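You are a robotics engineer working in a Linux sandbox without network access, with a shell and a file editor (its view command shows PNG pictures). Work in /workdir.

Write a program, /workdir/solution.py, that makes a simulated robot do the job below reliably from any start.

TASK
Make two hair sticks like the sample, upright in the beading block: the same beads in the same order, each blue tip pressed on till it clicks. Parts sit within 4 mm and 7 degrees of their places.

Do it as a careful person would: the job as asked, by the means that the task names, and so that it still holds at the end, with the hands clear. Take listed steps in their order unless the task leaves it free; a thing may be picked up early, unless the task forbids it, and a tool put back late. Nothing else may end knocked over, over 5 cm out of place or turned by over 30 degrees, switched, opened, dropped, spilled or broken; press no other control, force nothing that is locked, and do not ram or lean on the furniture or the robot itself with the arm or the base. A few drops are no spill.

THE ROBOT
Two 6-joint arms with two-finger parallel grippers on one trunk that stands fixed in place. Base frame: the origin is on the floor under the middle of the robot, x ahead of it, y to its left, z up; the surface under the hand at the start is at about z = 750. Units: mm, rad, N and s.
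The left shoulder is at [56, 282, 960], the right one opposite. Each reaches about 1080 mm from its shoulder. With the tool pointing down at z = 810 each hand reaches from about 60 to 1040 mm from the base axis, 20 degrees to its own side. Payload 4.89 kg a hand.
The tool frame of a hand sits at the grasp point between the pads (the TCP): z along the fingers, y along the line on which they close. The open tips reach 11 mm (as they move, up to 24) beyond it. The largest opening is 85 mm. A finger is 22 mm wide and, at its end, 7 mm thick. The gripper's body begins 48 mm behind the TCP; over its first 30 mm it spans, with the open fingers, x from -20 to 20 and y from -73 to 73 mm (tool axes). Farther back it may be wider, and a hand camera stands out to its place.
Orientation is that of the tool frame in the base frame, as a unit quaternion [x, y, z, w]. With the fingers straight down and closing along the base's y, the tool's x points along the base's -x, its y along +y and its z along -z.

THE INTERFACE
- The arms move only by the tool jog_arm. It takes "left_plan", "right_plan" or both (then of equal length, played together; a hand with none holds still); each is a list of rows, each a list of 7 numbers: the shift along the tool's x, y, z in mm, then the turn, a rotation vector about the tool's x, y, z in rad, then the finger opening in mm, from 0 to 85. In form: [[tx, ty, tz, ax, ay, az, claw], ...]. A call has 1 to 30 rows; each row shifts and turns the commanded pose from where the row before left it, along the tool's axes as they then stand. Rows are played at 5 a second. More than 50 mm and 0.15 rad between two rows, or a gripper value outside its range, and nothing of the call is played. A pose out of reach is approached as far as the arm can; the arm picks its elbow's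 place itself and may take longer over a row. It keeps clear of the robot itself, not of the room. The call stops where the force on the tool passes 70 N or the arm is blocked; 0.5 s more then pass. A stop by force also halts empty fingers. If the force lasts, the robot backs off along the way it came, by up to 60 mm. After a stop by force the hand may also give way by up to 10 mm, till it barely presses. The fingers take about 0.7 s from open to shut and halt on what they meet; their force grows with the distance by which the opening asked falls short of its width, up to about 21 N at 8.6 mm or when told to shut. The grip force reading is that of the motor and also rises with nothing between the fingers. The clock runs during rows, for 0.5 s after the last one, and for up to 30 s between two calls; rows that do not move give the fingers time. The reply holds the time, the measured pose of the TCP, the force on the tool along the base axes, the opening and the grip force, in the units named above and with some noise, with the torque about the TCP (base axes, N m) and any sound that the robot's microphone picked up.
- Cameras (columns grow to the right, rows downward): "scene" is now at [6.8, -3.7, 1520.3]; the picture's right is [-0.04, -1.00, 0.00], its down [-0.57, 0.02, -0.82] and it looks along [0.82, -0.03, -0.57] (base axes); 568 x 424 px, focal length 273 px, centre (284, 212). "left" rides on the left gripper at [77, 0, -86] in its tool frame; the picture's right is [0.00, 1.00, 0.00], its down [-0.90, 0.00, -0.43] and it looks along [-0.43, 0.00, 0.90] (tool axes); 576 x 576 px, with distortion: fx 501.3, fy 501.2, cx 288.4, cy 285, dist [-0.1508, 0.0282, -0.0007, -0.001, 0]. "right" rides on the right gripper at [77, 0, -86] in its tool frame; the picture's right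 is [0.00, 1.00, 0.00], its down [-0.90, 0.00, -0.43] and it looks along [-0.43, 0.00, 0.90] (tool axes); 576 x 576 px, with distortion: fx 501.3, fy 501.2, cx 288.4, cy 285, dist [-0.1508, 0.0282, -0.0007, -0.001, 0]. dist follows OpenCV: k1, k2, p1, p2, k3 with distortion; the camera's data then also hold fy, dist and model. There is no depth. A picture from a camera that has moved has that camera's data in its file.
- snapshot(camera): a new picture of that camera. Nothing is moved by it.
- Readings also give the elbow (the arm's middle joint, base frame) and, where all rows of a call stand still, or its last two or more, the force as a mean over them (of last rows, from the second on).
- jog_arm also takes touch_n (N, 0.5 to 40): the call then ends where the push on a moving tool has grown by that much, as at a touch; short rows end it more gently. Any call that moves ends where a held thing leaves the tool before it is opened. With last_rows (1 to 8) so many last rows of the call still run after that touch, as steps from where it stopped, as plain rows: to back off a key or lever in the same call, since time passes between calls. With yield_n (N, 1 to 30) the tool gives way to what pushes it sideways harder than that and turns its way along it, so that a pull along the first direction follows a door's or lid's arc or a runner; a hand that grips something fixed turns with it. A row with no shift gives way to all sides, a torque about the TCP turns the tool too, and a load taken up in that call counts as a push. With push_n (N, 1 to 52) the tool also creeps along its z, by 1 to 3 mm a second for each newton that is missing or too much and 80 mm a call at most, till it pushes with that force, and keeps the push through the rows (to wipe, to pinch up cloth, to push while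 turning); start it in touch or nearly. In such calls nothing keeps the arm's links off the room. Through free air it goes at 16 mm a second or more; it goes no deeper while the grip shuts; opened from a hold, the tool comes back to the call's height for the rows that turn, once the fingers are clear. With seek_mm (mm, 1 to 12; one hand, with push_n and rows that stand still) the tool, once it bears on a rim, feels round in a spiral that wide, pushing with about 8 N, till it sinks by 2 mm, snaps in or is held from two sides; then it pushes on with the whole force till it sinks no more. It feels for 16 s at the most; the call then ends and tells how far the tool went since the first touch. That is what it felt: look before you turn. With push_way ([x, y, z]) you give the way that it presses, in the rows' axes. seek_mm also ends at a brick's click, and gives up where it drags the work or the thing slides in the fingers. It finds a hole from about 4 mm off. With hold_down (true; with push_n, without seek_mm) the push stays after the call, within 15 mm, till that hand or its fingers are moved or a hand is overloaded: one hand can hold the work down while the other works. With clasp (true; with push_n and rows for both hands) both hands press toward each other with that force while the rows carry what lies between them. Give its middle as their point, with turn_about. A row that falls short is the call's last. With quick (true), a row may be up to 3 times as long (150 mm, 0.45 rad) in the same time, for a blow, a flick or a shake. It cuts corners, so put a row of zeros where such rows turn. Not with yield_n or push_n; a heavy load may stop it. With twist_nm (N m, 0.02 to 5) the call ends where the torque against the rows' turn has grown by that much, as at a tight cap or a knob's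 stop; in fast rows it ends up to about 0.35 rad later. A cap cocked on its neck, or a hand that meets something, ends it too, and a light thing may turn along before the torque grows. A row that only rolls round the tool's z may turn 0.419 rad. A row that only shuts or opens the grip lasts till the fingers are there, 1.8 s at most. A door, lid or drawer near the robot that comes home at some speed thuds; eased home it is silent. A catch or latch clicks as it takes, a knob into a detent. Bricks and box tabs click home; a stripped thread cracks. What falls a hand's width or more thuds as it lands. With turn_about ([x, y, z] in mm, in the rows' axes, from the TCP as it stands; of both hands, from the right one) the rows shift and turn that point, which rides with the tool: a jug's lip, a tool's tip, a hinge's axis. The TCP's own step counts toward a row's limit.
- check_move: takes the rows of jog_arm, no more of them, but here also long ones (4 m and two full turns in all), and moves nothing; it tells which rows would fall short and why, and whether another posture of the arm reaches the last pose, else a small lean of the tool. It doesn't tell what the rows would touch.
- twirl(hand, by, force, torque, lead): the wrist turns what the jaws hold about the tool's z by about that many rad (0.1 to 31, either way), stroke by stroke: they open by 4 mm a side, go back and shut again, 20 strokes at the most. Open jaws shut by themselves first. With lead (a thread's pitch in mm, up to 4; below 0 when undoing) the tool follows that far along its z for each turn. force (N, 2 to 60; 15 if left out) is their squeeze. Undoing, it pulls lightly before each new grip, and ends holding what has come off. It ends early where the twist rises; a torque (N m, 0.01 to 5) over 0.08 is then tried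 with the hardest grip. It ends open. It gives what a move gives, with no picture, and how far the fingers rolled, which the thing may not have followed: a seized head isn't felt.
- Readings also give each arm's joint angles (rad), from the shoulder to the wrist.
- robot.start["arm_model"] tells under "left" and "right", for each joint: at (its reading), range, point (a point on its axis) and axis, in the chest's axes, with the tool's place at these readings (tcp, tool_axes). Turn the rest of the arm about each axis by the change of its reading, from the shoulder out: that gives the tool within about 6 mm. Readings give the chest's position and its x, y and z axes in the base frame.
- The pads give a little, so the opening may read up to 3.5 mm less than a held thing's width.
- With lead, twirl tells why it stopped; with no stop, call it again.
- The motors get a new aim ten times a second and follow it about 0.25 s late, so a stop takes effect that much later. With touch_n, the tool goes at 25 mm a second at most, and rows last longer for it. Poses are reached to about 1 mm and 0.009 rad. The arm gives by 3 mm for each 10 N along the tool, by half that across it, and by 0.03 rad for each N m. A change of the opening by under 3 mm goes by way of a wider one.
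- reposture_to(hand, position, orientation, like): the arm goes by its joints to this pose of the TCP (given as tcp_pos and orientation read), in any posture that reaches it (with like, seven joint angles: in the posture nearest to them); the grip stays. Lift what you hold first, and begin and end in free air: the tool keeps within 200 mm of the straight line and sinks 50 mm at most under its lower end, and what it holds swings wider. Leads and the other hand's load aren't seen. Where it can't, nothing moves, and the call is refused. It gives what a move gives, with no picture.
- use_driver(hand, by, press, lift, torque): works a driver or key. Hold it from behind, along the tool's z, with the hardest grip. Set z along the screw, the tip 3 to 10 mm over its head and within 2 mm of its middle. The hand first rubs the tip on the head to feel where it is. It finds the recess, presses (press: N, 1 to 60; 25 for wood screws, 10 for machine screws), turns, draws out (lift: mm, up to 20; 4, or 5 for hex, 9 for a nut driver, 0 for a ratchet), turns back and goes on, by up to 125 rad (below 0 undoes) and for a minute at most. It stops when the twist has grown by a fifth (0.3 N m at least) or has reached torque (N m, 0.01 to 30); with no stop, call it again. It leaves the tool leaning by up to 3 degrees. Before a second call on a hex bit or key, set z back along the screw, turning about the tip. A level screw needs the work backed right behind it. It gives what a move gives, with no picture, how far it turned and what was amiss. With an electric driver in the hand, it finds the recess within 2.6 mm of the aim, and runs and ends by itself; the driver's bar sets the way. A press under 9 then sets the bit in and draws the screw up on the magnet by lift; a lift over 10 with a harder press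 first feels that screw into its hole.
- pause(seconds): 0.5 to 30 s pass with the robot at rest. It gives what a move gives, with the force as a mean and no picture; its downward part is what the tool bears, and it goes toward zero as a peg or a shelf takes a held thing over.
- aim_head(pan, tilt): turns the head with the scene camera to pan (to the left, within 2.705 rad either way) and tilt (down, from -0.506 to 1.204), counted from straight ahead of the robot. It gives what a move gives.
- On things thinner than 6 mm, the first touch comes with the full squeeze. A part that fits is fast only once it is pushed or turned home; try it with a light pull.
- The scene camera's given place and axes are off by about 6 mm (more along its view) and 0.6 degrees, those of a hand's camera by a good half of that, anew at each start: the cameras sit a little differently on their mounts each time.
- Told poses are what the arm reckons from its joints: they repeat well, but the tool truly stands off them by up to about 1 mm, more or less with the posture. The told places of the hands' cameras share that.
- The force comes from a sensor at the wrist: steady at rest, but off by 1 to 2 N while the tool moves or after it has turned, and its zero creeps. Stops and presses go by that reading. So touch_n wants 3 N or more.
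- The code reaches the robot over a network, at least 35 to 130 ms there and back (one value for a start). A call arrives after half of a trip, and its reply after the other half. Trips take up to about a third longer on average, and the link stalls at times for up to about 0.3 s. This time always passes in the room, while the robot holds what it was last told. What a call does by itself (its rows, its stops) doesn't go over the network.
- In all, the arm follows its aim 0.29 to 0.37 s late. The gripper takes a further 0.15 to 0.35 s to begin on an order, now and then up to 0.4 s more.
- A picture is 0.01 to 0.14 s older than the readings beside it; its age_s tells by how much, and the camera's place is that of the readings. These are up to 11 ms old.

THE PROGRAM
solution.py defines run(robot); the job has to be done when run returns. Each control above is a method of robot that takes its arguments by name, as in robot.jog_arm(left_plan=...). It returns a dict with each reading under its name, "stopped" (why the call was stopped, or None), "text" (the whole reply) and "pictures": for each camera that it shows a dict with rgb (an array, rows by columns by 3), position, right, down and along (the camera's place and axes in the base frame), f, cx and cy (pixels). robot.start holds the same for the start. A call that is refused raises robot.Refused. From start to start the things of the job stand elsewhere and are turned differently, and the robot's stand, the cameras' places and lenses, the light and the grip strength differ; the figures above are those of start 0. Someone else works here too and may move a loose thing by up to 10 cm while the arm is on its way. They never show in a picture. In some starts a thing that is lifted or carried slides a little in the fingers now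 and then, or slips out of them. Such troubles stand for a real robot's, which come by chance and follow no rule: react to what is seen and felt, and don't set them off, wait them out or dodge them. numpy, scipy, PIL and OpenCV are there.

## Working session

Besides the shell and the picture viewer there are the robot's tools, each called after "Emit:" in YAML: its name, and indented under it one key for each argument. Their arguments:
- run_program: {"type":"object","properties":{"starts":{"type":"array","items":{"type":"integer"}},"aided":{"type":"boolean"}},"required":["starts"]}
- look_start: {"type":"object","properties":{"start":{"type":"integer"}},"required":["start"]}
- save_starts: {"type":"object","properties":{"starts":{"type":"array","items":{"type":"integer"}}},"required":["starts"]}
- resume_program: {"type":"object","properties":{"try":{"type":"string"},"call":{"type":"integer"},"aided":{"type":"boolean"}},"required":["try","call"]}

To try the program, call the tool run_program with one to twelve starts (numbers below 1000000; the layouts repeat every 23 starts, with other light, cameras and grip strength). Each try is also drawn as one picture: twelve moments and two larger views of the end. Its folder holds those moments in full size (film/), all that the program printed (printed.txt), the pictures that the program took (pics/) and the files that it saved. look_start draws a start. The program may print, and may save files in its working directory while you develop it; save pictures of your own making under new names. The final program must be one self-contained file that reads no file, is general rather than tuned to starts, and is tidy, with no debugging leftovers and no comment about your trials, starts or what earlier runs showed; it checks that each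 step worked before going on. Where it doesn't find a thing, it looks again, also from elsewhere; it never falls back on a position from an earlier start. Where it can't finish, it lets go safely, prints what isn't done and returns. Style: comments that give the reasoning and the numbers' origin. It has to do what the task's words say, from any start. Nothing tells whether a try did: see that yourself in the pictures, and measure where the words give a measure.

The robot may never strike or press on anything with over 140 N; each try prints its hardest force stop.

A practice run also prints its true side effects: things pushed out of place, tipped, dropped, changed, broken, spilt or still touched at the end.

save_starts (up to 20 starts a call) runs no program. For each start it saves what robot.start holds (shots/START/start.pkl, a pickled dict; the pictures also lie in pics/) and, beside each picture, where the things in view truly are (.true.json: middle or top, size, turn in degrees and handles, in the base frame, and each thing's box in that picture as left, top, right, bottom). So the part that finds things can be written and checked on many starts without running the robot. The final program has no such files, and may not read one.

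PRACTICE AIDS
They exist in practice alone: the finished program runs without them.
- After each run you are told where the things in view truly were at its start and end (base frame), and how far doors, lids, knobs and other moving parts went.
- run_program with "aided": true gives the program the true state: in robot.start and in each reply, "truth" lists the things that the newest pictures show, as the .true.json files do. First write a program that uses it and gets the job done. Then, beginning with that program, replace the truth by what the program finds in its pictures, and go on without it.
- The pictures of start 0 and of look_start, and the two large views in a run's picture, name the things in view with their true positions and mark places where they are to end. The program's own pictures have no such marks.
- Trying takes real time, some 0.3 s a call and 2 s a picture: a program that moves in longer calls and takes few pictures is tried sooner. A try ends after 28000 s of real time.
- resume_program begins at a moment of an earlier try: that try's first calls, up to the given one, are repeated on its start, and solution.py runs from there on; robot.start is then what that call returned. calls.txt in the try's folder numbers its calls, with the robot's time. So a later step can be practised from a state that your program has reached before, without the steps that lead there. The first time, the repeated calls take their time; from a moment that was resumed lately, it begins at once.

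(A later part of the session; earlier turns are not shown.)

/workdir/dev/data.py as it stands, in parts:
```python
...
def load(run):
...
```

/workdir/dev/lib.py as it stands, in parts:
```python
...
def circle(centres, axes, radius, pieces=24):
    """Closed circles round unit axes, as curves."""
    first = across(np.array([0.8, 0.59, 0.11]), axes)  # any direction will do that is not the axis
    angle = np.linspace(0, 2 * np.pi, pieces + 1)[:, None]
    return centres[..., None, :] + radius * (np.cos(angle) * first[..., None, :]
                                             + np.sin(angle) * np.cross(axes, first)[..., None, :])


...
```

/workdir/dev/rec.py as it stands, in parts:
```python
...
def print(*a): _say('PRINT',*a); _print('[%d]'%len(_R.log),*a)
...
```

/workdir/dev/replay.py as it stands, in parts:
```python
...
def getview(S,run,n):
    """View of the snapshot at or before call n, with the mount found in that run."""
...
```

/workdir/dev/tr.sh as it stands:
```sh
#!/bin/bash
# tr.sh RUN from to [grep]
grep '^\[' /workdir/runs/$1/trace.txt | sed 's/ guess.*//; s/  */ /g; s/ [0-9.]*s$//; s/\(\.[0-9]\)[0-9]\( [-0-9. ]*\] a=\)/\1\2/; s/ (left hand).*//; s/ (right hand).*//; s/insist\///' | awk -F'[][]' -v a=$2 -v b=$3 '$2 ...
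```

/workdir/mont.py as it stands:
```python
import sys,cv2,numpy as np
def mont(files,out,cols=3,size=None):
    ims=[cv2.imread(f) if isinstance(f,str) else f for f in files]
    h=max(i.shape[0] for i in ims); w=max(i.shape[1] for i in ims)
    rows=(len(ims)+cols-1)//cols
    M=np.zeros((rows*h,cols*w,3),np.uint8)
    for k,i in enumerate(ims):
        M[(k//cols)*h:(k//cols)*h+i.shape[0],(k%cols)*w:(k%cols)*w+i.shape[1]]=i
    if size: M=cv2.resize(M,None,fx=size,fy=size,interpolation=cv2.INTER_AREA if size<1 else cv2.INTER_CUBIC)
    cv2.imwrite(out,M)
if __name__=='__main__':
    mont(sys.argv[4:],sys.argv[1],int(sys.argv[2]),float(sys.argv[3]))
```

```bash
cd /workdir; cat dev/replay.py; python3 dev/show.py 014_start7 26 76 | grep -v snap | cut -c1-120 | head -40; python3 dev/show.py 014_start7 pics 0.45 32 38 44 50 56 62 68 74 54 52 60 64
```

```text
# replays a recorded run offline up to a call; returns the program's module and the live frames
import sys,pickle,json,glob,os,cv2,types,re,numpy as np
np.set_printoptions(precision=2,suppress=True,linewidth=200)
class Stop(BaseException): pass
def pictures(run):
    return sorted((f for f in glob.glob(f'{run}/pics/*.png') if not os.path.basename(f).startswith('000_')),key=lambda f:int(os.path.basename(f).split('_')[0]))
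def picture(f):
    j=json.load(open(f[:-4]+'.json')); j['rgb']=cv2.imread(f)[:,:,::-1]; return j
def replay(run,upto):
    log,start=pickle.load(open(f'{run}/log.pkl','rb'))[:2]; files=iter(pictures(run))
    src=open(f'{run}/solution.py').read().replace('except BaseException:','except Exception:'); os.chdir('/tmp')
    M=types.ModuleType('lib'); sys.modules['lib']=M; exec(compile(src,f'{run}/solution.py','exec'),M.__dict__)
    out={}
    class R:
        Refused=type('Refused',(Exception,),{}); n=0
        def __getattr__(s,name):
            def g(**k):
                if s.n>=min(upto,len(log)):
                    fr=sys._getframe(1)
                    while fr: out.setdefault(fr.f_code.co_name,dict(fr.f_locals)); fr=fr.f_back
                    raise Stop
                e=log[s.n]; s.n+=1; assert e[0]==name,(s.n,e[0],name); d=dict(e[3])
                if name=='snapshot': d['pictures']={k['camera']:{**picture(next(files)),**d.get('pictures',{}).get(k['camera'],{})}}
                return d
            return g
    r=R(); r.start=start
    try: M.run(r)
    except Stop: pass
    return M,out

def getview(S,run,n):
    """View of the snapshot at or before call n, with the mount found in that run."""
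    log=pickle.load(open(run+'/log.pkl','rb')); extra=log[2] if len(log)>2 else None; log=log[0]
    snaps={k+1:f for k,f in zip([k for k,e in enumerate(log) if e[0]=='snapshot'],pictures(run))}
    n=max(k for k in snaps if k<=n); e=log[n-1]; h=e[2]['camera']; d=next(x[3] for x in log[:n][::-1] if x[0]!='snapshot' and h+'_plan' in x[2])
    if extra: m,b=extra[h]
    else:
        ms=re.findall(r'solve_mount \(\[([^\]]*)\]',open(run+'/trace.txt').read()); m=np.array(ms[h=='right'].split(),float); b=np.ones(3)
    v=S.View({**picture(snaps[n]),**e[3].get('pictures',{}).get(h,{})},types.SimpleNamespace(balance=b,mount=m,gap=d[h+'_finger_gap'],position=np.array(d[h+'_tcp_pos']),held=None))
    v.truth=e[3].get('truth'); return v
26 68 calibrate/travel r 1 [827.2, 47.4, 1127.7] F [0.0, -0.7, -0.5] gap 85.2  
28 71 calibrate/travel r 6 [871.0, 75.9, 1009.8] F [-0.3, -0.4, -0.3] gap 85.2  
30 75 calibrate/travel r 13 [889.0, 78.7, 1014.7] F [-0.7, -2.8, 0.5] gap 85.2  
32 81 photograph/travel r 20 [562.0, -302.4, 1239.3] F [0.0, -2.4, 1.9] gap 85.2  
34 83 photograph/travel r 4 [532.3, -249.8, 1238.7] F [-0.6, -3.0, 2.0] gap 85.2  
36 84 photograph/travel r 4 [593.0, -250.5, 1239.3] F [-0.5, -2.1, 2.0] gap 85.2  
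38 93 photograph/travel r 12 [863.1, -187.5, 1088.1] F [-0.6, -2.9, 1.9] gap 85.2  
40 94 photograph/travel r 4 [825.4, -140.7, 1088.9] F [-0.7, -2.8, 2.1] gap 85.2  
42 96 photograph/travel r 4 [884.3, -131.0, 1088.9] F [-0.7, -2.6, 1.8] gap 85.2  
44 109 park/travel r 19 [459.6, -419.2, 1090.2] F [-0.5, -2.5, 3.1] gap 85.2  
45 114 photograph/travel l 19 [916.6, 188.8, 1008.0] F [-11.5, -4.6, 5.0] gap 85.2  
47 115 photograph/travel l 4 [955.6, 234.8, 1008.5] F [-11.6, -4.7, 5.1] gap 85.2  
49 117 photograph/travel l 4 [976.0, 178.2, 1009.3] F [-10.5, -4.6, 5.9] gap 85.2  
51 125 photograph/travel l 9 [756.3, 160.4, 1058.3] F [-10.9, -4.2, 5.4] gap 85.2  
53 127 photograph/travel l 4 [795.8, 206.9, 1058.6] F [-11.1, -4.3, 6.1] gap 85.2  
55 128 photograph/travel l 4 [815.7, 149.3, 1059.4] F [-11.6, -3.2, 5.7] gap 85.2  
57 140 photograph/travel l 13 [517.6, 172.2, 1238.0] F [-11.1, -4.9, 5.6] gap 85.2  
59 141 photograph/travel l 4 [564.4, 211.2, 1238.2] F [-10.8, -4.7, 5.0] gap 85.2  
61 143 photograph/travel l 4 [574.0, 151.9, 1238.9] F [-10.8, -3.9, 5.3] gap 85.2  
63 153 photograph/travel l 15 [826.1, 449.1, 1089.0] F [-11.2, -5.0, 5.6] gap 85.2  
65 154 photograph/travel l 4 [856.6, 501.8, 1088.8] F [-11.2, -4.8, 5.5] gap 85.2  
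67 156 photograph/travel l 4 [886.7, 448.6, 1089.4] F [-11.5, -4.1, 6.1] gap 85.2  
69 164 photograph/travel l 14 [538.4, 528.5, 1238.4] F [-11.7, -5.1, 5.1] gap 85.2  
71 166 photograph/travel l 4 [549.5, 589.6, 1238.6] F [-11.1, -5.2, 5.7] gap 85.2  
73 167 photograph/travel l 4 [596.0, 549.5, 1239.6] F [-12.3, -4.3, 5.6] gap 85.2  
75 174 park/travel l 10 [459.9, 419.9, 1090.3] F [-10.8, -5.1, 5.6] gap 85.2  
76 177 photograph/travel r 10 [622.5, -268.9, 1241.6] F [-0.5, -2.7, 2.3] gap 85.2  
```

View /tmp/m.png

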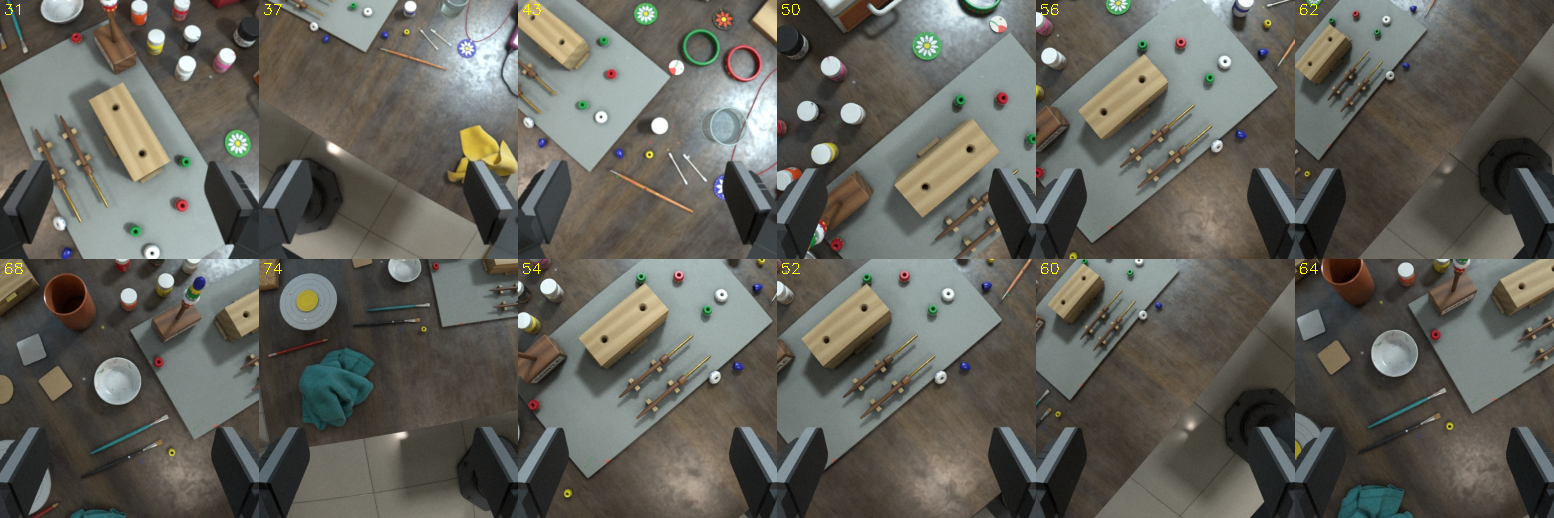

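```bash
cd /workdir && python3 dev/show.py 014_start7 1 20 | grep -v snap | cut -c1-130; python3 - <<'E'
import pickle,numpy as np,glob
for r in sorted(glob.glob('runs/014*')):
    log=pickle.load(open(r+'/log.pkl','rb'))[0]
    for h in('left','right'):
        F=np.array([e[3][h+'_ft_force'] for e in log if e[0]=='jog_arm'])
        print(r,h,np.abs(F).max(0),np.median(F,0))
E
```

```text
1 3 park/travel r 9 [460.0, -419.1, 1089.9] F [0.5, 0.9, 0.6] gap 85.2  
2 6 find_block/travel l 9 [619.9, 60.5, 1059.5] F [0.3, 0.7, 0.4] gap 85.2  
4 14 calibrate/travel l 30 [823.5, 118.0, 1020.8] F [11.8, 2.8, -5.8] gap 85.2  
5 15 calibrate/travel l 5 [850.4, 126.2, 1015.8] F [12.6, 3.7, -5.4] gap 85.2  
7 20 calibrate/travel l 16 [793.2, 162.8, 1132.9] F [8.9, 2.0, -4.4] gap 85.2  
9 23 calibrate/travel l 10 [850.6, 102.3, 1010.2] F [8.2, 2.5, -2.8] gap 85.2  
11 30 calibrate/travel l 29 [909.3, 220.8, 1020.3] F [-5.9, -2.3, 2.8] gap 85.2  
13 34 calibrate/travel l 9 [857.3, 209.7, 1149.4] F [-7.7, -3.3, 3.7] gap 85.2  
15 38 calibrate/travel l 17 [870.5, 214.6, 1015.4] F [-10.9, -4.2, 5.9] gap 85.2  
17 44 park/travel l 17 [459.9, 419.3, 1090.2] F [-11.5, -5.7, 5.4] gap 85.2  
18 51 calibrate/travel r 30 [779.5, 27.6, 1031.4] F [0.4, 1.9, -1.3] gap 85.2  
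19 53 calibrate/travel r 8 [854.0, 132.3, 1016.9] F [0.4, 1.4, -1.2] gap 85.2  
runs/014_start0 left [ 3.3  6.5 11.2] [ 0.3 -0.3 -0.5]
runs/014_start0 right [ 4.5  2.3 10.3] [ 0.8 -1.3 -1. ]
runs/014_start1 left [ 6.9  5.3 12.2] [-0.1 -0.3 -0.1]
runs/014_start1 right [ 5.   1.8 11.8] [-0.7  0.3  1.2]
runs/014_start10 left [ 1.9  3.5 10.8] [-0.1 -0.7 -0.3]
runs/014_start10 right [5.1 6.  6.7] [ 0.7 -0.1 -0.2]
runs/014_start20 left [2.1 5.4 9.1] [-0.7  1.2 -2. ]
runs/014_start20 right [ 7.1  9.8 11.2] [-0.3 -0.4 -0.4]
runs/014_start7 left [12.6  5.7  6.3] [-11.   -4.6   5.1]
runs/014_start7 right [1.1 3.2 3.1] [-0.5 -2.2  2.4]
runs/014_start9 left [ 4.   1.9 12.9] [ 0.2  0.2 -0.9]
runs/014_start9 right [ 2.5  9.  10.4] [-0.5 -1.5 -0.2]
```

```bash
cd /workdir && dev/tr.sh 014_start9 124 260; python3 dev/show.py 014_start9 pics 0.66 160 162 164 166 210 212 214 216
```

```text
[124] fit_upright_tip blue tip c=[884.1 251.11 937.78] a=[0. 0. 1.] cl=2.69 cr=0.78 ERR=[184.1 340.1 170.8] tilt 0/0
[124] read_stick (blue tip c=[884.1 251.11 937.78] a=[0. 0. 1.] cl=2.69 cr=0.78 ERR=[184.1 340.1 170.8] tilt 0/0; (red bead; white bead; green bead; yellow bead))
[124] PRINT The sample, from the collar up: red bead, white bead, green bead, yellow bead
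[124] plan_grasp None
[131] examine red bead c=[887.9 161.16 765. ] a=[0. 0. 1.] cl=1.87 cr=0.89 ERR=[1. 0.2 0. ] tilt 0/0
[131] plan_grasp left p=[888.93 161.53 785.7 ] z=[ 0.23 0.09 -0.97] y=[ 0.37 -0.93 0. ] open=32.0 final=False held=[-6. 0. 19.84] [ 0.24 0. -0.97]
[134] refind red bead c=[887.8 160.99 765. ] a=[0. 0. 1.] cl=2.11 cr=0.89 ERR=[ 0.9 -0. 0. ] tilt 0/0
[137] pick gap=18.4 held=[-6.51 0. 19.2 ]
[139] fit_held red bead c=[-8.5 0.4 20.18] a=[ 0.22 -0.02 -0.98] cl=2.46 cr=0.00 ERR=[ 0.3 0.3 -2.1] tilt 2/1
[144] set_down None
[144] plan_grasp right p=[861.37 -6.09 786.1 ] z=[ 0.09 0.43 -0.9 ] y=[ 0.96 -0.27 -0.04] open=27.0 final=True held=[-7. 0. 20.97] [ 0.43 0. -0.9 ]
[151] examine stick c=[743.0 100.6 773.36] a=[ 0.01 -1. -0.01] cl=1.77 cr=0.45 ERR=[ 1. 0.6 -0.6] tilt 90/90
[151] plan_grasp left p=[740.56 71.65 793.21] z=[ 0.11 0.56 -0.82] y=[0.99 0. 0.13] open=25.6 final=True held=[12.79 0. 32.78] [-0.83 -0. -0.55]
[154] refind stick c=[742.9 100.73 773.36] a=[ 0.01 -1. -0.01] cl=2.13 cr=0.67 ERR=[ 1. 0.7 -0.6] tilt 90/90
[157] pick gap=13.6 held=[13.17 0. 33.09]
[162] sight_mouth SETBACK the hole is not to be seen
[162] line_up SETBACK the hole is not to be seen
[162] PRINT Trying again: the hole is not to be seen.
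[166] sight_mouth SETBACK the hole is not to be seen
[166] line_up SETBACK the hole is not to be seen
[166] PRINT Trying again: the hole is not to be seen.
[167] fit_held stick c=[13.4 0.43 33.36] a=[-0.83 0. -0.56] cl=1.78 cr=0.00 ERR=[ 1.8 -0.3 0.7] tilt 0/1
[173] set_down None
[180] examine stick c=[751.8 0.97 764.38] a=[-1. 0. 0.03] cl=1.52 cr=0.70 ERR=[ 0.9 -0. 0.4] tilt 88/88
[180] plan_grasp left p=[724.46 1.09 785.9 ] z=[ 0.62 -0. -0.79] y=[-0. -1. -0.] open=25.6 final=True held=[ 8.34 0. 33.82] [-0.77 0. -0.64]
[183] refind stick c=[751.8 0.95 764.38] a=[-1. 0. 0.03] cl=1.69 cr=0.86 ERR=[ 0.9 -0.1 0.4] tilt 88/88
[186] pick gap=13.1 held=[ 7.94 0. 33.3 ]
[187] PRINT Trying again: the stick has slipped out of the fingers.
[201] examine stick c=[752.0 11.31 764.28] a=[-1. 0.05 0.04] cl=1.59 cr=0.72 ERR=[2. 0.3 0.3] tilt 88/88
[201] plan_grasp left p=[727.27 12.62 785.41] z=[ 0.5 -0.03 -0.87] y=[-0.05 -1. -0. ] open=25.6 final=True held=[10.9 -0. 30.69] [-0.84 0. -0.53]
[204] refind stick c=[751.4 10.9 764.28] a=[-1. 0.05 0.04] cl=1.61 cr=0.85 ERR=[ 1.5 -0.1 0.3] tilt 88/88
[207] pick gap=13.1 held=[11.2 -0. 30.41]
[212] sight_mouth SETBACK the hole is not to be seen
[212] line_up SETBACK the hole is not to be seen
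[212] PRINT Trying again: the hole is not to be seen.
[213] fit_held stick c=[10.7 0.35 30.51] a=[-0.84 0.01 -0.54] cl=1.96 cr=0.00 ERR=[ 0.6 -0.2 -0.1] tilt 1/1
[217] STOPPED make_sticks/add/set_down/line/play stopped in row 8
[219] set_down None
[226] examine stick c=[795.8 300.46 764.33] a=[-0.86 -0.5 0.04] cl=1.46 cr=0.60 ERR=[0.9 0.5 0.3] tilt 88/88
[226] plan_grasp left p=[770.92 286. 785.36] z=[ 0.58 0.34 -0.74] y=[ 0.5 -0.87 0. ] open=25.6 final=True held=[ 7.35 0. 34.92] [-0.72 0. -0.7 ]
[229] refind stick c=[796.4 300.51 764.33] a=[-0.86 -0.5 0.04] cl=1.25 cr=0.67 ERR=[1.5 0.5 0.3] tilt 88/88
[232] pick gap=13.1 held=[ 7.24 0. 35.24]
[238] sight_mouth [826.11 59.47 810. ]
[238] fit_held stick c=[ 7.7 0.17 36.18] a=[-0.7 0.01 -0.71] cl=1.74 cr=0.00 ERR=[ 0.9 -0. -1.3] tilt 1/1
[241] fit_held stick c=[ 7.8 0.16 36.23] a=[-0.7 0.01 -0.71] cl=1.61 cr=0.00 ERR=[ 1.5 0.1 -0.7] tilt 0/1
[241] line_up ([826.11 59.47 810. ]; 47.00)
[242] lower 9.07 F=[ 0.2 -0.1 0.2] stopped=None
[243] lower 41.97 F=[ 0.5 0.2 -0.9] stopped=None
[243] slide_in True
[254] fit_pin (pin c=[830.5 62.56 930.76] a=[0.04 0.02 1. ] cl=1.65 cr=0.00; collar c=[828.72 61.64 868.71] a=[0.04 0.02 1. ] cl=1.33 cr=0.00)
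[254] has_arrived True
[260] examine stick c=[695.6 101.2 772.76] a=[ 0. -1. 0.] cl=1.80 cr=0.41 ERR=[ 1.6 0.2 -1.2] tilt 90/90
[260] plan_grasp left p=[695.74 70.05 789.66] z=[-0. 0.67 -0.74] y=[ 1. 0. -0.] open=21.6 final=True held=[11.84 -0. 33.39] [-0.74 0. -0.67]
```

View /tmp/m.png

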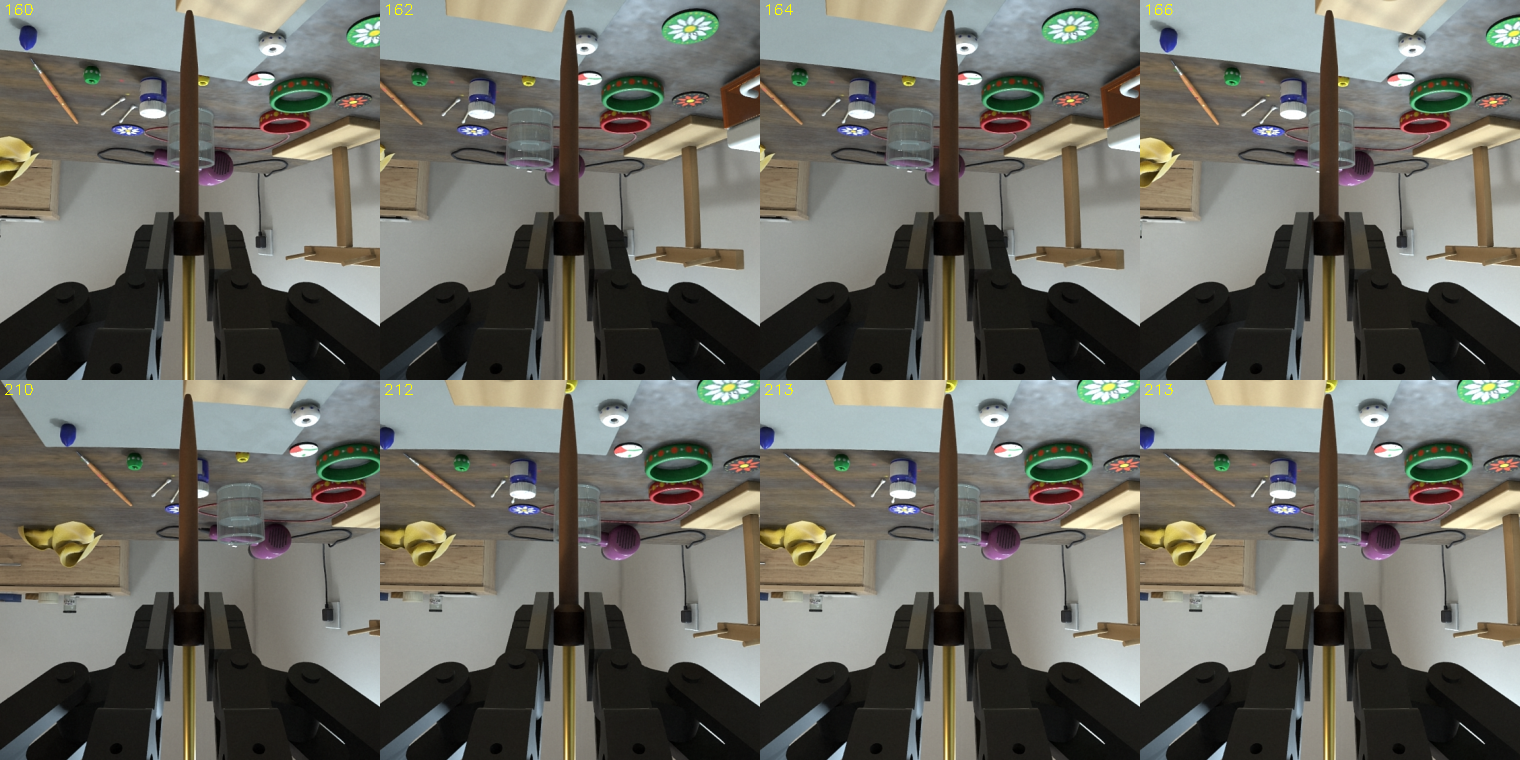

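```bash
cd /workdir && ls runs/014_start9/*.npz runs/014_start20/*.npz; cat > dev/terr.py <<'E'
# terr.py npz... : local terrain round the part
import sys,numpy as np,cv2
sys.path.insert(0,'/workdir')
from mont import mont
ims=[]
for f in sys.argv[1:]:
    d=np.load(f); c=d['c']; i,j=int(c[0]-200),int(c[1]+800); R=110
    h=d['h'][i-R:i+R,j-R:j+R][::-1,::-1]
    im=cv2.applyColorMap(np.clip((h-748)*3,0,255).astype(np.uint8),cv2.COLORMAP_TURBO); im=cv2.resize(im,None,fx=2,fy=2,interpolation=0)
    cv2.circle(im,(2*R,2*R),14,(255,255,255)); cv2.putText(im,f[5:],(3,14),0,.5,(255,255,255)); ims.append(im)
    print(f,d['kind'],c.round(1),d['a'].round(2),'max within 12',h[R-12:R+12,R-12:R+12].max())
mont(ims,'/tmp/t.png',min(len(ims),3))
E
python3 dev/terr.py runs/014_start9/plan433.npz runs/014_start9/plan637.npz runs/014_start20/plan458.npz;  python3 dev/show.py 014_start9 pics 0.66 429 431 433 661; dev/tr.sh 014_start9 425 445;  dev/tr.sh 014_start9 630 724 
```

```text
runs/014_start20/plan130.npz
runs/014_start20/plan151.npz
runs/014_start20/plan458.npz
runs/014_start20/plan671.npz
runs/014_start20/plan683.npz
runs/014_start20/plan689.npz
runs/014_start20/plan695.npz
runs/014_start20/plan701.npz
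runs/014_start9/plan124.npz
runs/014_start9/plan131.npz
runs/014_start9/plan433.npz
runs/014_start9/plan637.npz
runs/014_start9/plan643.npz
runs/014_start9/plan649.npz
runs/014_start9/plan655.npz
runs/014_start9/plan661.npz
runs/014_start9/plan433.npz blue tip [700.2 -89.  767.5] [0. 0. 1.] max within 12 781.89764
runs/014_start9/plan637.npz blue tip [700.3 -89.7 767.5] [0. 0. 1.] max within 12 781.89764
runs/014_start20/plan458.npz blue tip [ 738.6 -144.   767.5] [0. 0. 1.] max within 12 785.44257
[425] fit_pin (pin c=[829.8 61.83 931.69] a=[0.03 0.02 1. ] cl=2.22 cr=0.00; yellow bead c=[830.26 61.89 921.89] a=[0.03 0.02 1. ] cl=2.99 cr=0.00 ERR=[1.3 0.9 0.9] tilt 2/1)
[425] has_arrived True
[433] examine blue tip c=[700.2 -89.02 767.5 ] a=[0. 0. 1.] cl=1.86 cr=0.86 ERR=[ 0.2 -0. 0.5] tilt 0/0
[433] plan_grasp None
[433] PRINT Trying again: there is no room to grip the blue tip at [700. -89. 768.].
[440] examine blue tip c=[654.8 261.71 757. ] a=[-1. -0.02 -0. ] cl=1.88 cr=0.93 ERR=[ 0.8 0.7 -0. ] tilt 90/90
[440] plan_grasp left p=[647.11 261.56 776.61] z=[ 0.72 0.01 -0.69] y=[-0.02 1. 0. ] open=21.91794871794872 final=True held=[ 8.74 0. 19.19] [ 0.69 -0. -0.72]
[443] refind blue tip c=[656.2 262.04 757. ] a=[-1. -0.02 -0. ] cl=1.69 cr=0.54 ERR=[ 2.3 1. -0. ] tilt 90/90
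[637] examine blue tip c=[700.2 -89.65 767.5 ] a=[0. 0. 1.] cl=1.79 cr=0.74 ERR=[ 0.3 -0.7 0.5] tilt 0/0
[637] plan_grasp None
[637] PRINT Trying again: there is no room to grip the blue tip at [700. -90. 768.].
[643] examine blue tip c=[700.2 -89.5 767.5 ] a=[0. 0. 1.] cl=1.84 cr=0.92 ERR=[ 0.3 -0.5 0.5] tilt 0/0
[643] plan_grasp None
[643] PRINT Trying again: there is no room to grip the blue tip at [700. -89. 768.].
[649] examine blue tip c=[699.9 -89.46 767.5 ] a=[0. 0. 1.] cl=1.78 cr=0.78 ERR=[-0. -0.5 0.5] tilt 0/0
[649] plan_grasp None
[649] PRINT Trying again: there is no room to grip the blue tip at [700. -89. 768.].
[655] examine blue tip c=[699.6 -89.7 767.5 ] a=[0. 0. 1.] cl=1.86 cr=0.90 ERR=[-0.3 -0.7 0.5] tilt 0/0
[655] plan_grasp None
[655] PRINT Trying again: there is no room to grip the blue tip at [700. -90. 768.].
[661] examine blue tip c=[700.5 -89.74 767.5 ] a=[0. 0. 1.] cl=1.85 cr=0.90 ERR=[ 0.5 -0.7 0.5] tilt 0/0
[661] plan_grasp right p=[699.94 -93.55 783.63] z=[-0.01 -0.03 -1. ] y=[-0.99 0.15 0. ] open=18.91794871794872 final=False held=[-4.41 -0. 15.99] [ 0.03 0. -1. ]
[664] refind blue tip c=[699.8 -89.84 767.5 ] a=[0. 0. 1.] cl=2.20 cr=0.88 ERR=[-0.2 -0.8 0.5] tilt 0/0
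[667] pick gap=14.1 held=[-4.12 -0. 15.77]
[669] fit_held blue tip c=[-3.9 0.06 15.95] a=[ 0.04 -0.01 -1. ] cl=2.47 cr=0.00 ERR=[-0. -1. -0.1] tilt 1/0
[674] set_down None
[681] examine blue tip c=[ 766.4 -105.6 767.5 ] a=[0. 0. 1.] cl=1.87 cr=0.90 ERR=[ 0.4 -0.6 0.5] tilt 0/0
[681] plan_grasp right p=[ 763.18 -104.67 785.59] z=[ 0.42 -0.12 -0.9 ] y=[-0.28 -0.96 0. ] open=25.91794871794872 final=True held=[-4.9 -0. 17.74] [ 0.44 0. -0.9 ]
[684] refind blue tip c=[ 766.3 -105.41 767.5 ] a=[0. 0. 1.] cl=2.02 cr=0.86 ERR=[ 0.4 -0.4 0.5] tilt 0/0
[687] pick gap=13.6 held=[-5.16 -0. 17.62]
[692] fit_pin (pin c=[827.3 139.34 930.15] a=[ 0.01 -0. 1. ] cl=1.51 cr=0.00; yellow bead c=[825.94 139.16 920.01] a=[ 0.01 -0. 1. ] cl=3.08 cr=0.00 ERR=[ 0.9 0.2 -1. ] tilt 1/0)
[692] sight_mouth [827.38 139.33 934.15]
[692] fit_held blue tip c=[-5.4 0.01 17.64] a=[ 0.45 0.02 -0.89] cl=2.19 cr=0.00 ERR=[ 0.7 -0.2 -1.2] tilt 1/0
[695] fit_held blue tip c=[-5.2 0.28 17.54] a=[ 0.41 -0.01 -0.91] cl=2.13 cr=0.00 ERR=[ 0.2 0.1 -0.2] tilt 2/0
[695] line_up ([827.38 139.33 934.15]; 11.00)
[696] lower -0.17 F=[ 0.4 0. -0.1] stopped=None
[704] HEARD make_sticks/add/put_in_place/press_on/press_home/line/play ['heard: snap']
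[707] press_home True
[717] fit_upright_tip blue tip c=[829.0 140.43 936.54] a=[0. 0. 1.] cl=2.68 cr=0.80 ERR=[3.1 1.4 0.5] tilt 0/1
[717] has_arrived True
[723] fit_upright_tip blue tip c=[827.9 140.06 936.72] a=[0. 0. 1.] cl=2.70 cr=0.78 ERR=[2. 1.1 0.7] tilt 0/1
[723] read_stick (blue tip c=[827.9 140.06 936.72] a=[0. 0. 1.] cl=2.70 cr=0.78 ERR=[2. 1.1 0.7] tilt 0/1; (red bead; white bead; green bead; yellow bead))
[724] PRINT Both hair sticks stand finished in the block.
[724] PRINT calls 724 cpu 733 04:26 05:20
```

View /tmp/t.png

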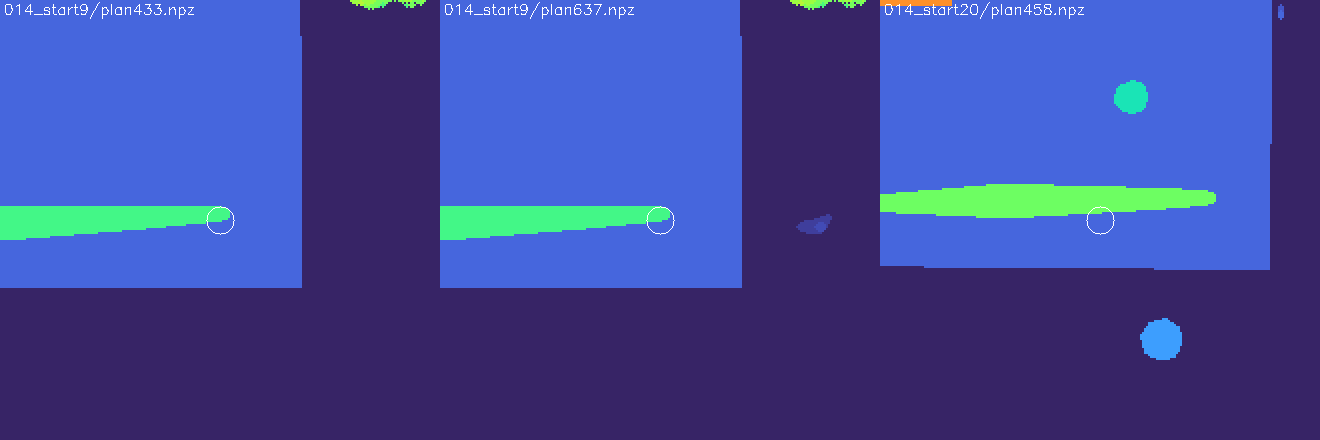

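View /tmp/m.png

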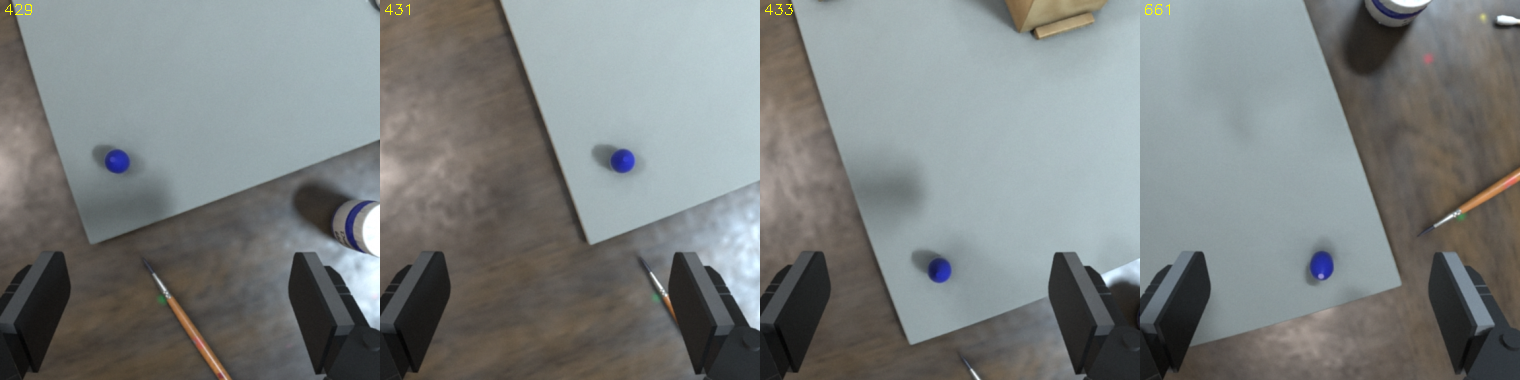

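```bash
cd /workdir && grep -A22 "survey None" runs/014_start20/trace.txt | cut -c1-140; dev/tr.sh 014_start10 110 200;  dev/tr.sh 014_start10 275 310; echo; dev/tr.sh 014_start20 510 545; echo;  dev/tr.sh 014_start1 270 310
```

```text
[123] survey None 
   red bead c=[ 762.75 -278.9   757.49] a=[0.06 0.03 1.  ] cl=2.96 cr=0.80 ERR=[ -31.2 -472.9   -7.5] tilt 4/0
   white bead c=[ 988.72 -234.56  760.97] a=[ 0.23 -0.86  0.45] cl=2.73 cr=0.99 ERR=[ 113.7 -346.6   -2. ] tilt 63/0
   red bead c=[1012.25  193.88  760.11] a=[0.27 0.54 0.8 ] cl=1.37 cr=0.27 ERR=[218.3  -0.1  -4.9] tilt 37/0
   white bead c=[1165.9    44.57  760.94] a=[0.58 0.63 0.51] cl=1.69 cr=0.46 ERR=[290.9 -67.4  -2.1] tilt 59/0
   white bead c=[1019.92  221.58  761.29] a=[0.65 0.64 0.41] cl=0.97 cr=0.19 ERR=[144.9 109.6  -1.7] tilt 66/0
   stick c=[790.11   2.05 771.91] a=[-0.02 -1.   -0.04] cl=1.32 cr=0.32 ERR=[-1.9  2.  -2.1] tilt 92/90
   yellow bead c=[721.95 246.46 756.17] a=[0.   0.03 1.  ] cl=3.73 cr=0.57 ERR=[-0.   0.5  0.2] tilt 2/0
   white bead c=[1031.05 -115.86  761.99] a=[-0.07  1.   -0.04] cl=1.87 cr=0.42 ERR=[ 156.  -227.9   -1. ] tilt 92/0
   yellow bead c=[ 862.15 -124.21  764.22] a=[0.04 0.   1.  ] cl=3.74 cr=0.78 ERR=[-0.9  1.8  0.2] tilt 2/0
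   yellow bead c=[1130.45 -234.03  757.96] a=[-0.36  0.32  0.88] cl=1.83 cr=0.27 ERR=[ 267.4 -108.    -6. ] tilt 29/0
   blue tip c=[958.36 -48.75 768.3 ] a=[-0.01 -0.16  0.99] cl=2.59 cr=0.85
   blue tip c=[ 881.48 -268.76  759.39] a=[ 0.08  0.32 -0.94] cl=1.26 cr=0.19
   blue tip c=[ 862.86 -438.25  758.57] a=[ 0.45 -0.34 -0.82] cl=1.86 cr=0.27
   blue tip c=[959.69  77.46 768.2 ] a=[-0.04 -0.13  0.99] cl=2.38 cr=0.85
   green bead c=[ 677.66 -175.39  757.72] a=[0.01 0.03 1.  ] cl=2.87 cr=0.81 ERR=[-2.3  0.6  0.7] tilt 2/180
   stick c=[743.65   2.19 771.62] a=[-0.01 -1.   -0.01] cl=1.23 cr=0.29 ERR=[-1.4  2.2 -2.4] tilt 91/90
   red bead c=[793.31 194.51 765.63] a=[ 0.08 -0.02  1.  ] cl=3.25 cr=0.61 ERR=[-0.7  0.5  0.6] tilt 5/0
   white bead c=[874.38 113.42 764.83] a=[ 0.02 -0.22  0.98] cl=3.37 cr=0.63 ERR=[-0.6  1.4  1.8] tilt 13/0
   white bead c=[748.81 129.64 763.59] a=[-0.02 -0.06  1.  ] cl=3.77 cr=0.65 ERR=[-0.2  0.6  0.6] tilt 4/0
   green bead c=[817.06 139.2  766.33] a=[0.12 0.05 0.99] cl=2.94 cr=0.67 ERR=[-0.9  0.2  1.3] tilt 8/0
   white bead c=[781.95 262.14 759.26] a=[ 0.95 -0.24  0.21] cl=1.75 cr=0.27 ERR=[ 32.9 133.1  -3.7] tilt 78/0
   sample [930.68 148.48 922.26] 50.5s
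[113] examine None
[119] examine stick c=[745.3 50.47 771.95] a=[ 0.01 -1. 0. ] cl=1.69 cr=0.37 ERR=[ 0.3 0.5 -2.1] tilt 90/90
[119] plan_grasp right p=[745.61 16.43 787.57] z=[-0.01 0.67 -0.74] y=[ 1. 0.01 -0. ] open=25.6 final=True held=[14.85 0. 34.39] [-0.74 -0. -0.67]
[123] refind stick c=[745.6 50.07 771.95] a=[ 0.01 -1. 0. ] cl=0.94 cr=0.00 ERR=[ 0.7 0.1 -2.1] tilt 90/90
[123] PRINT Trying again: the stick is no longer where it was.
[130] examine stick c=[792.5 49.3 774.67] a=[-0. -1. 0.] cl=1.72 cr=0.52 ERR=[ 0.5 -0.6 0.7] tilt 90/90
[130] plan_grasp right p=[790.21 17.63 792.01] z=[ 0.11 0.56 -0.82] y=[ 0.99 -0. 0.13] open=25.6 final=True held=[16.53 0. 32.25] [-0.83 -0. -0.56]
[133] refind stick c=[792.1 49.24 774.67] a=[-0. -1. 0.] cl=1.91 cr=0.56 ERR=[ 0.2 -0.8 0.7] tilt 90/90
[136] pick gap=13.5 held=[16.99 -0. 32.22]
[141] sight_mouth SETBACK the hole is not to be seen
[141] line_up SETBACK the hole is not to be seen
[141] PRINT Trying again: the hole is not to be seen.
[142] fit_held stick c=[16.8 0.13 32.27] a=[-0.83 0.01 -0.56] cl=1.50 cr=0.00 ERR=[ 0.5 -1. 0.8] tilt 0/1
[148] set_down None
[155] examine stick c=[ 740.8 -111.03 764.39] a=[-0.49 -0.87 0.03] cl=1.28 cr=0.49 ERR=[ 0.8 -1. 0.4] tilt 88/88
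[155] plan_grasp right p=[ 726.64 -136.12 785.32] z=[ 0.33 0.58 -0.74] y=[ 0.87 -0.49 -0. ] open=25.6 final=True held=[ 7.42 0. 34.85] [-0.72 0. -0.69]
[158] refind stick c=[ 740.3 -111.49 764.39] a=[-0.49 -0.87 0.03] cl=1.14 cr=0.50 ERR=[ 0.4 -1.5 0.4] tilt 88/88
[161] pick gap=13.2 held=[ 8.02 -0. 35.22]
[166] sight_mouth [875.26 9.37 810. ]
[166] fit_held stick c=[ 8.7 0.11 35.85] a=[-0.71 0.01 -0.7 ] cl=1.51 cr=0.00 ERR=[ 0.5 -0.6 -0.6] tilt 1/0
[169] fit_held stick c=[ 8.6 0.12 35.98] a=[-0.71 0.01 -0.71] cl=1.38 cr=0.00 ERR=[ 0.9 -0.8 -0.7] tilt 1/0
[172] fit_held stick c=[ 8.8 0.0 36.08] a=[-0.7 0.01 -0.72] cl=1.43 cr=0.00 ERR=[ 0.2 -0.2 -0.2] tilt 1/1
[175] fit_held stick c=[ 8.7 0.08 36.19] a=[-0.69 0.01 -0.72] cl=1.34 cr=0.00 ERR=[ 0.4 -0.1 0.1] tilt 1/1
[178] line_up SETBACK the stick keeps sliding in the fingers
[178] PRINT Trying again: the stick keeps sliding in the fingers.
[182] sight_mouth [875.25 9.42 810. ]
[182] fit_held stick c=[ 8.5 -0.09 36.02] a=[-0.72 0.01 -0.7 ] cl=1.45 cr=0.00 ERR=[ 0. -0.5 -0.9] tilt 2/2
[185] fit_held stick c=[ 8.5 0.12 36.16] a=[-0.7 0.01 -0.71] cl=1.35 cr=0.00 ERR=[ 0.2 -0.5 -0.4] tilt 1/1
[185] line_up ([875.25 9.42 810. ]; 47.00)
[186] lower 9.29 F=[ 0.3 0.2 -0.4] stopped=None
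[187] lower 41.39 F=[-0.4 0.1 -0.2] stopped=None
[187] slide_in True
[197] fit_pin (pin c=[874.4 8.79 930.45] a=[-0.01 -0. 1. ] cl=1.50 cr=0.00; collar c=[875.21 9.06 867.73] a=[-0.01 -0. 1. ] cl=1.21 cr=0.00)
[197] has_arrived True
[277] examine white bead c=[721.6 237.2 763. ] a=[0. 0. 1.] cl=3.13 cr=0.77 ERR=[-0.3 0.2 0. ] tilt 0/0
[277] plan_grasp left p=[728.24 239.78 784.57] z=[-0.57 -0.22 -0.79] y=[-0.37 0.93 0. ] open=36.0 final=True held=[-7.7 0. 21.35] [ 0.62 0. -0.79]
[280] refind white bead c=[721.4 237.47 763. ] a=[0. 0. 1.] cl=3.51 cr=0.70 ERR=[-0.5 0.5 0. ] tilt 0/0
[283] pick gap=22.0 held=[-7.1 0. 21.23]
[289] fit_pin (pin c=[874.9 8.5 927.83] a=[-0.01 -0. 1. ] cl=2.16 cr=0.00; red bead c=[875.44 8.57 879.91] a=[-0.01 -0. 1. ] cl=2.62 cr=0.00 ERR=[ 0.4 -0.4 -3.1] tilt 1/180)
[289] sight_mouth [874.86 8.57 931.83]
[289] fit_held white bead c=[-7.3 0.51 29.43] a=[ 0.17 0.11 -0.98] cl=2.15 cr=0.00 ERR=[ 0.7 -2.2 -6.8] tilt 29/1
[289] line_up SETBACK the white bead has turned too far in the fingers
[289] PRINT Trying again: the white bead has turned too far in the fingers.
[294] fit_pin (pin c=[875.3 8.96 928.1 ] a=[-0. -0. 1.] cl=2.11 cr=0.00; red bead c=[875.48 8.75 879.52] a=[-0. -0. 1.] cl=2.44 cr=0.00 ERR=[ 0.5 -0.3 -3.5] tilt 0/180)
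[294] sight_mouth [875.34 8.95 932.1 ]
[294] fit_held white bead c=[-5.5 0.6 25.03] a=[ 0.61 0.02 -0.79] cl=1.97 cr=0.00 ERR=[ 1. -0.7 -2.3] tilt 28/29
[297] fit_held white bead c=[-4.8 0.57 24.11] a=[ 0.61 0.01 -0.79] cl=2.24 cr=0.00 ERR=[ 0.7 0.2 -0.7] tilt 1/1
[297] line_up ([875.34 8.95 932.1 ]; 48.00)
[298] lower 8.36 F=[-0.1 -0.1 -0.1] stopped=None
[299] lower 41.96 F=[-0.2 0.3 -0.1] stopped=None
[299] slide_in True
[309] fit_pin (pin c=[876.6 10.14 930.03] a=[0.01 0.01 1. ] cl=1.82 cr=0.00; white bead c=[876.43 9.46 894.22] a=[0.01 0.01 1. ] cl=2.62 cr=0.00 ERR=[ 1.4 0.5 -0.8] tilt 1/0)
[309] has_arrived True

[514] examine red bead c=[ 763.1 -280.33 757. ] a=[0. 0. 1.] cl=1.77 cr=0.80 ERR=[ 0.1 -0.3 0. ] tilt 0/0
[514] plan_grasp right p=[ 764.73 -283.22 777.46] z=[-0.21 0.38 -0.9 ] y=[0.88 0.48 0. ] open=32.0 final=True held=[-6. 0. 19.84] [ 0.44 0. -0.9 ]
[517] refind red bead c=[ 763.1 -280.7 757. ] a=[0. 0. 1.] cl=2.76 cr=0.85 ERR=[ 0.1 -0.7 0. ] tilt 0/0
[520] pick gap=19.6 held=[-6.19 -0. 19.9 ]
[526] fit_pin (pin c=[876.9 41.24 930.45] a=[0.01 0.01 1. ] cl=1.44 cr=0.00; collar c=[875.95 40.81 868.13] a=[0.01 0.01 1. ] cl=1.80 cr=0.00)
[526] sight_mouth [876.97 41.29 934.45]
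[526] fit_held red bead c=[-7.6 -0.3 15.02] a=[ 0.71 -0.29 -0.64] cl=2.39 cr=0.00 ERR=[-1.5 -0.8 -3.4] tilt 28/24
[526] line_up SETBACK the red bead has turned too far in the fingers
[526] PRINT Trying again: the red bead has turned too far in the fingers.
[531] fit_pin (pin c=[877.2 42.13 927.73] a=[0.01 0.02 1. ] cl=1.27 cr=0.00; collar c=[876.52 41.8 865. ] a=[0.01 0.02 1. ] cl=1.70 cr=0.00)
[531] sight_mouth [877.35 42.21 931.73]
[531] fit_held red bead c=[-7.4 -0.25 15.12] a=[ 0.67 -0.31 -0.68] cl=2.19 cr=0.00 ERR=[ 0.9 1.2 -3.1] tilt 4/8
[534] fit_held red bead c=[-6.8 -0.29 14.28] a=[ 0.65 -0.3 -0.69] cl=2.66 cr=0.00 ERR=[ 0.8 1. -2.4] tilt 5/8
[537] fit_held red bead c=[-6.6 -0.28 14.02] a=[ 0.64 -0.3 -0.71] cl=2.78 cr=0.00 ERR=[ 0.3 1.7 -1.7] tilt 1/3
[537] line_up ([877.35 42.21 931.73]; 62.00)
[538] lower 8.01 F=[ 0.5 -0.9 -0.5] stopped=None
[539] STOPPED make_sticks/add/put_in_place/slide_in/lower/line/play stopped in row 11
[539] lower 32.93 F=[-0.4 0.6 -0.1] stopped=stopped in row 11
[539] slide_in True

[272] examine white bead c=[749.6 239.28 763. ] a=[0. 0. 1.] cl=3.10 cr=0.73 ERR=[-0.3 0.3 0. ] tilt 0/0
[272] plan_grasp left p=[748.86 246.31 784.57] z=[ 0.07 -0.61 -0.79] y=[-0.99 -0.11 0. ] open=36.0 final=True held=[-7.7 0. 21.35] [ 0.62 0. -0.79]
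[275] refind white bead c=[749.7 239.59 763. ] a=[0. 0. 1.] cl=3.34 cr=0.61 ERR=[-0.3 0.6 0. ] tilt 0/0
[278] pick gap=24.0 held=[-8.17 0. 21.99]
[280] STOPPED make_sticks/add/put_in_place/line_up/travel/play stopped in row 1
[280] line_up SETBACK the left arm did not arrive: stopped in row 1
[280] PRINT Trying again: the left arm did not arrive: stopped in row 1
[294] examine white bead c=[767.1 224.44 763. ] a=[0. 0. 1.] cl=2.89 cr=0.68 ERR=[0.1 0.4 0. ] tilt 0/180
[294] plan_grasp left p=[762.2 229.54 784.57] z=[ 0.43 -0.44 -0.79] y=[-0.72 -0.69 0. ] open=36.0 final=True held=[-7.7 0. 21.35] [ 0.62 0. -0.79]
[297] refind white bead c=[767.0 224.26 763. ] a=[0. 0. 1.] cl=3.40 cr=0.68 ERR=[0. 0.3 0. ] tilt 0/180
[300] pick gap=22.4 held=[-7.6 0. 21.85]
[305] fit_pin (pin c=[824.6 60.28 930.19] a=[-0. 0.01 1. ] cl=2.18 cr=0.00; red bead c=[824.74 60.22 882.51] a=[-0. 0.01 1. ] cl=2.58 cr=0.00 ERR=[-0.3 0.2 -0.5] tilt 0/0)
[305] sight_mouth [824.63 60.3 934.19]
[305] fit_held white bead c=[-6.5 -0.21 21.32] a=[ 0.62 0.05 -0.78] cl=2.18 cr=0.00 ERR=[0.1 0.4 1.1] tilt 3/179
[308] fit_held white bead c=[-6.4 -0.1 21.01] a=[ 0.61 0.01 -0.79] cl=3.00 cr=0.00 ERR=[-0.7 -0.2 1.8] tilt 1/179
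[308] line_up ([824.63 60.3 934.19]; 48.00)
[309] lower 8.67 F=[ 0.3 -0.8 0.4] stopped=None
[310] lower 41.57 F=[-0.3 0.2 0.1] stopped=None
[310] slide_in True
```

```bash
cd /workdir && cat dev/t_held.py; python3 - <<'E'
import sys; sys.path.insert(0,'dev'); sys.path.insert(0,'.')
from replay import *
import lib as S
from mont import mont
ims=[]
for run,n in (('014_start10',289),('014_start10',294),('014_start10',297),('014_start20',526),('014_start20',537),('014_start1',305)):
    v=getview(S,'runs/'+run,n); im=v.rgb.clip(0,255).astype(np.uint8)[230:480,163:413,::-1]; ims.append(cv2.resize(im,None,fx=2,fy=2))
mont(ims,'/tmp/m.png',3)
E
```

```text
import sys; sys.path.insert(0,'/workdir/dev'); sys.path.insert(0,'/workdir')
from replay import *
import lib as S
N={'red bead':'barrel bead','white bead':'disc bead','green bead':'round bead','yellow bead':'small bead','blue tip':'pointed tip','stick':'hair stick'}
K={k.name:k for k in S.BEADS+[S.TIP,S.STICK]}
arr=lambda s:np.array(s.split(),float)
for run in sorted(sum([glob.glob('/workdir/runs/'+a) for a in sys.argv[2:]],[])):
    for l in open(run+'/trace.txt'):
        if m:=re.search(r'plan_grasp .*held=(?:.* a=|\[[^\]]*\] )\[([^\]]*)\]',l): axis=S.unit(arr(m[1]))
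        if m:=re.search(r'pick .*held=\[([^\]]*)\]',l): c=arr(m[1])
        if (m:=re.match(r'\[(\d+)\] fit_held (.*) c=',l)) and re.search(sys.argv[1],m[2]):
            v=getview(S,run,int(m[1])); p=S.fit_held(S.Part(K[m[2]],c,axis),[v]); w=v.tool_position+v.tool_axes@p.centre
            t=min([y for y in v.truth if y['name']==N[m[2]]] or [dict(centre=w*0,tilt=-1)],key=lambda y:S.norm(w-y['centre']))
            ex=''
            if p.kind is S.STICK: ex=[round(float(S.match(k,[v.from_tool()],p.at(h)[None],p.axis[None],.4)[0]),2) for k,h in((S.POINT,-81.5),(S.COLLAR,17.5))]
            print(run[-11:],m[1],m[2],'moved',p.centre-c,'err',w-t['centre'],'tilt %.1f/%d'%(np.degrees(np.arccos((v.tool_axes@p.axis)[2])),t['tilt']),'cl %.2f'%p.clarity,ex)
```

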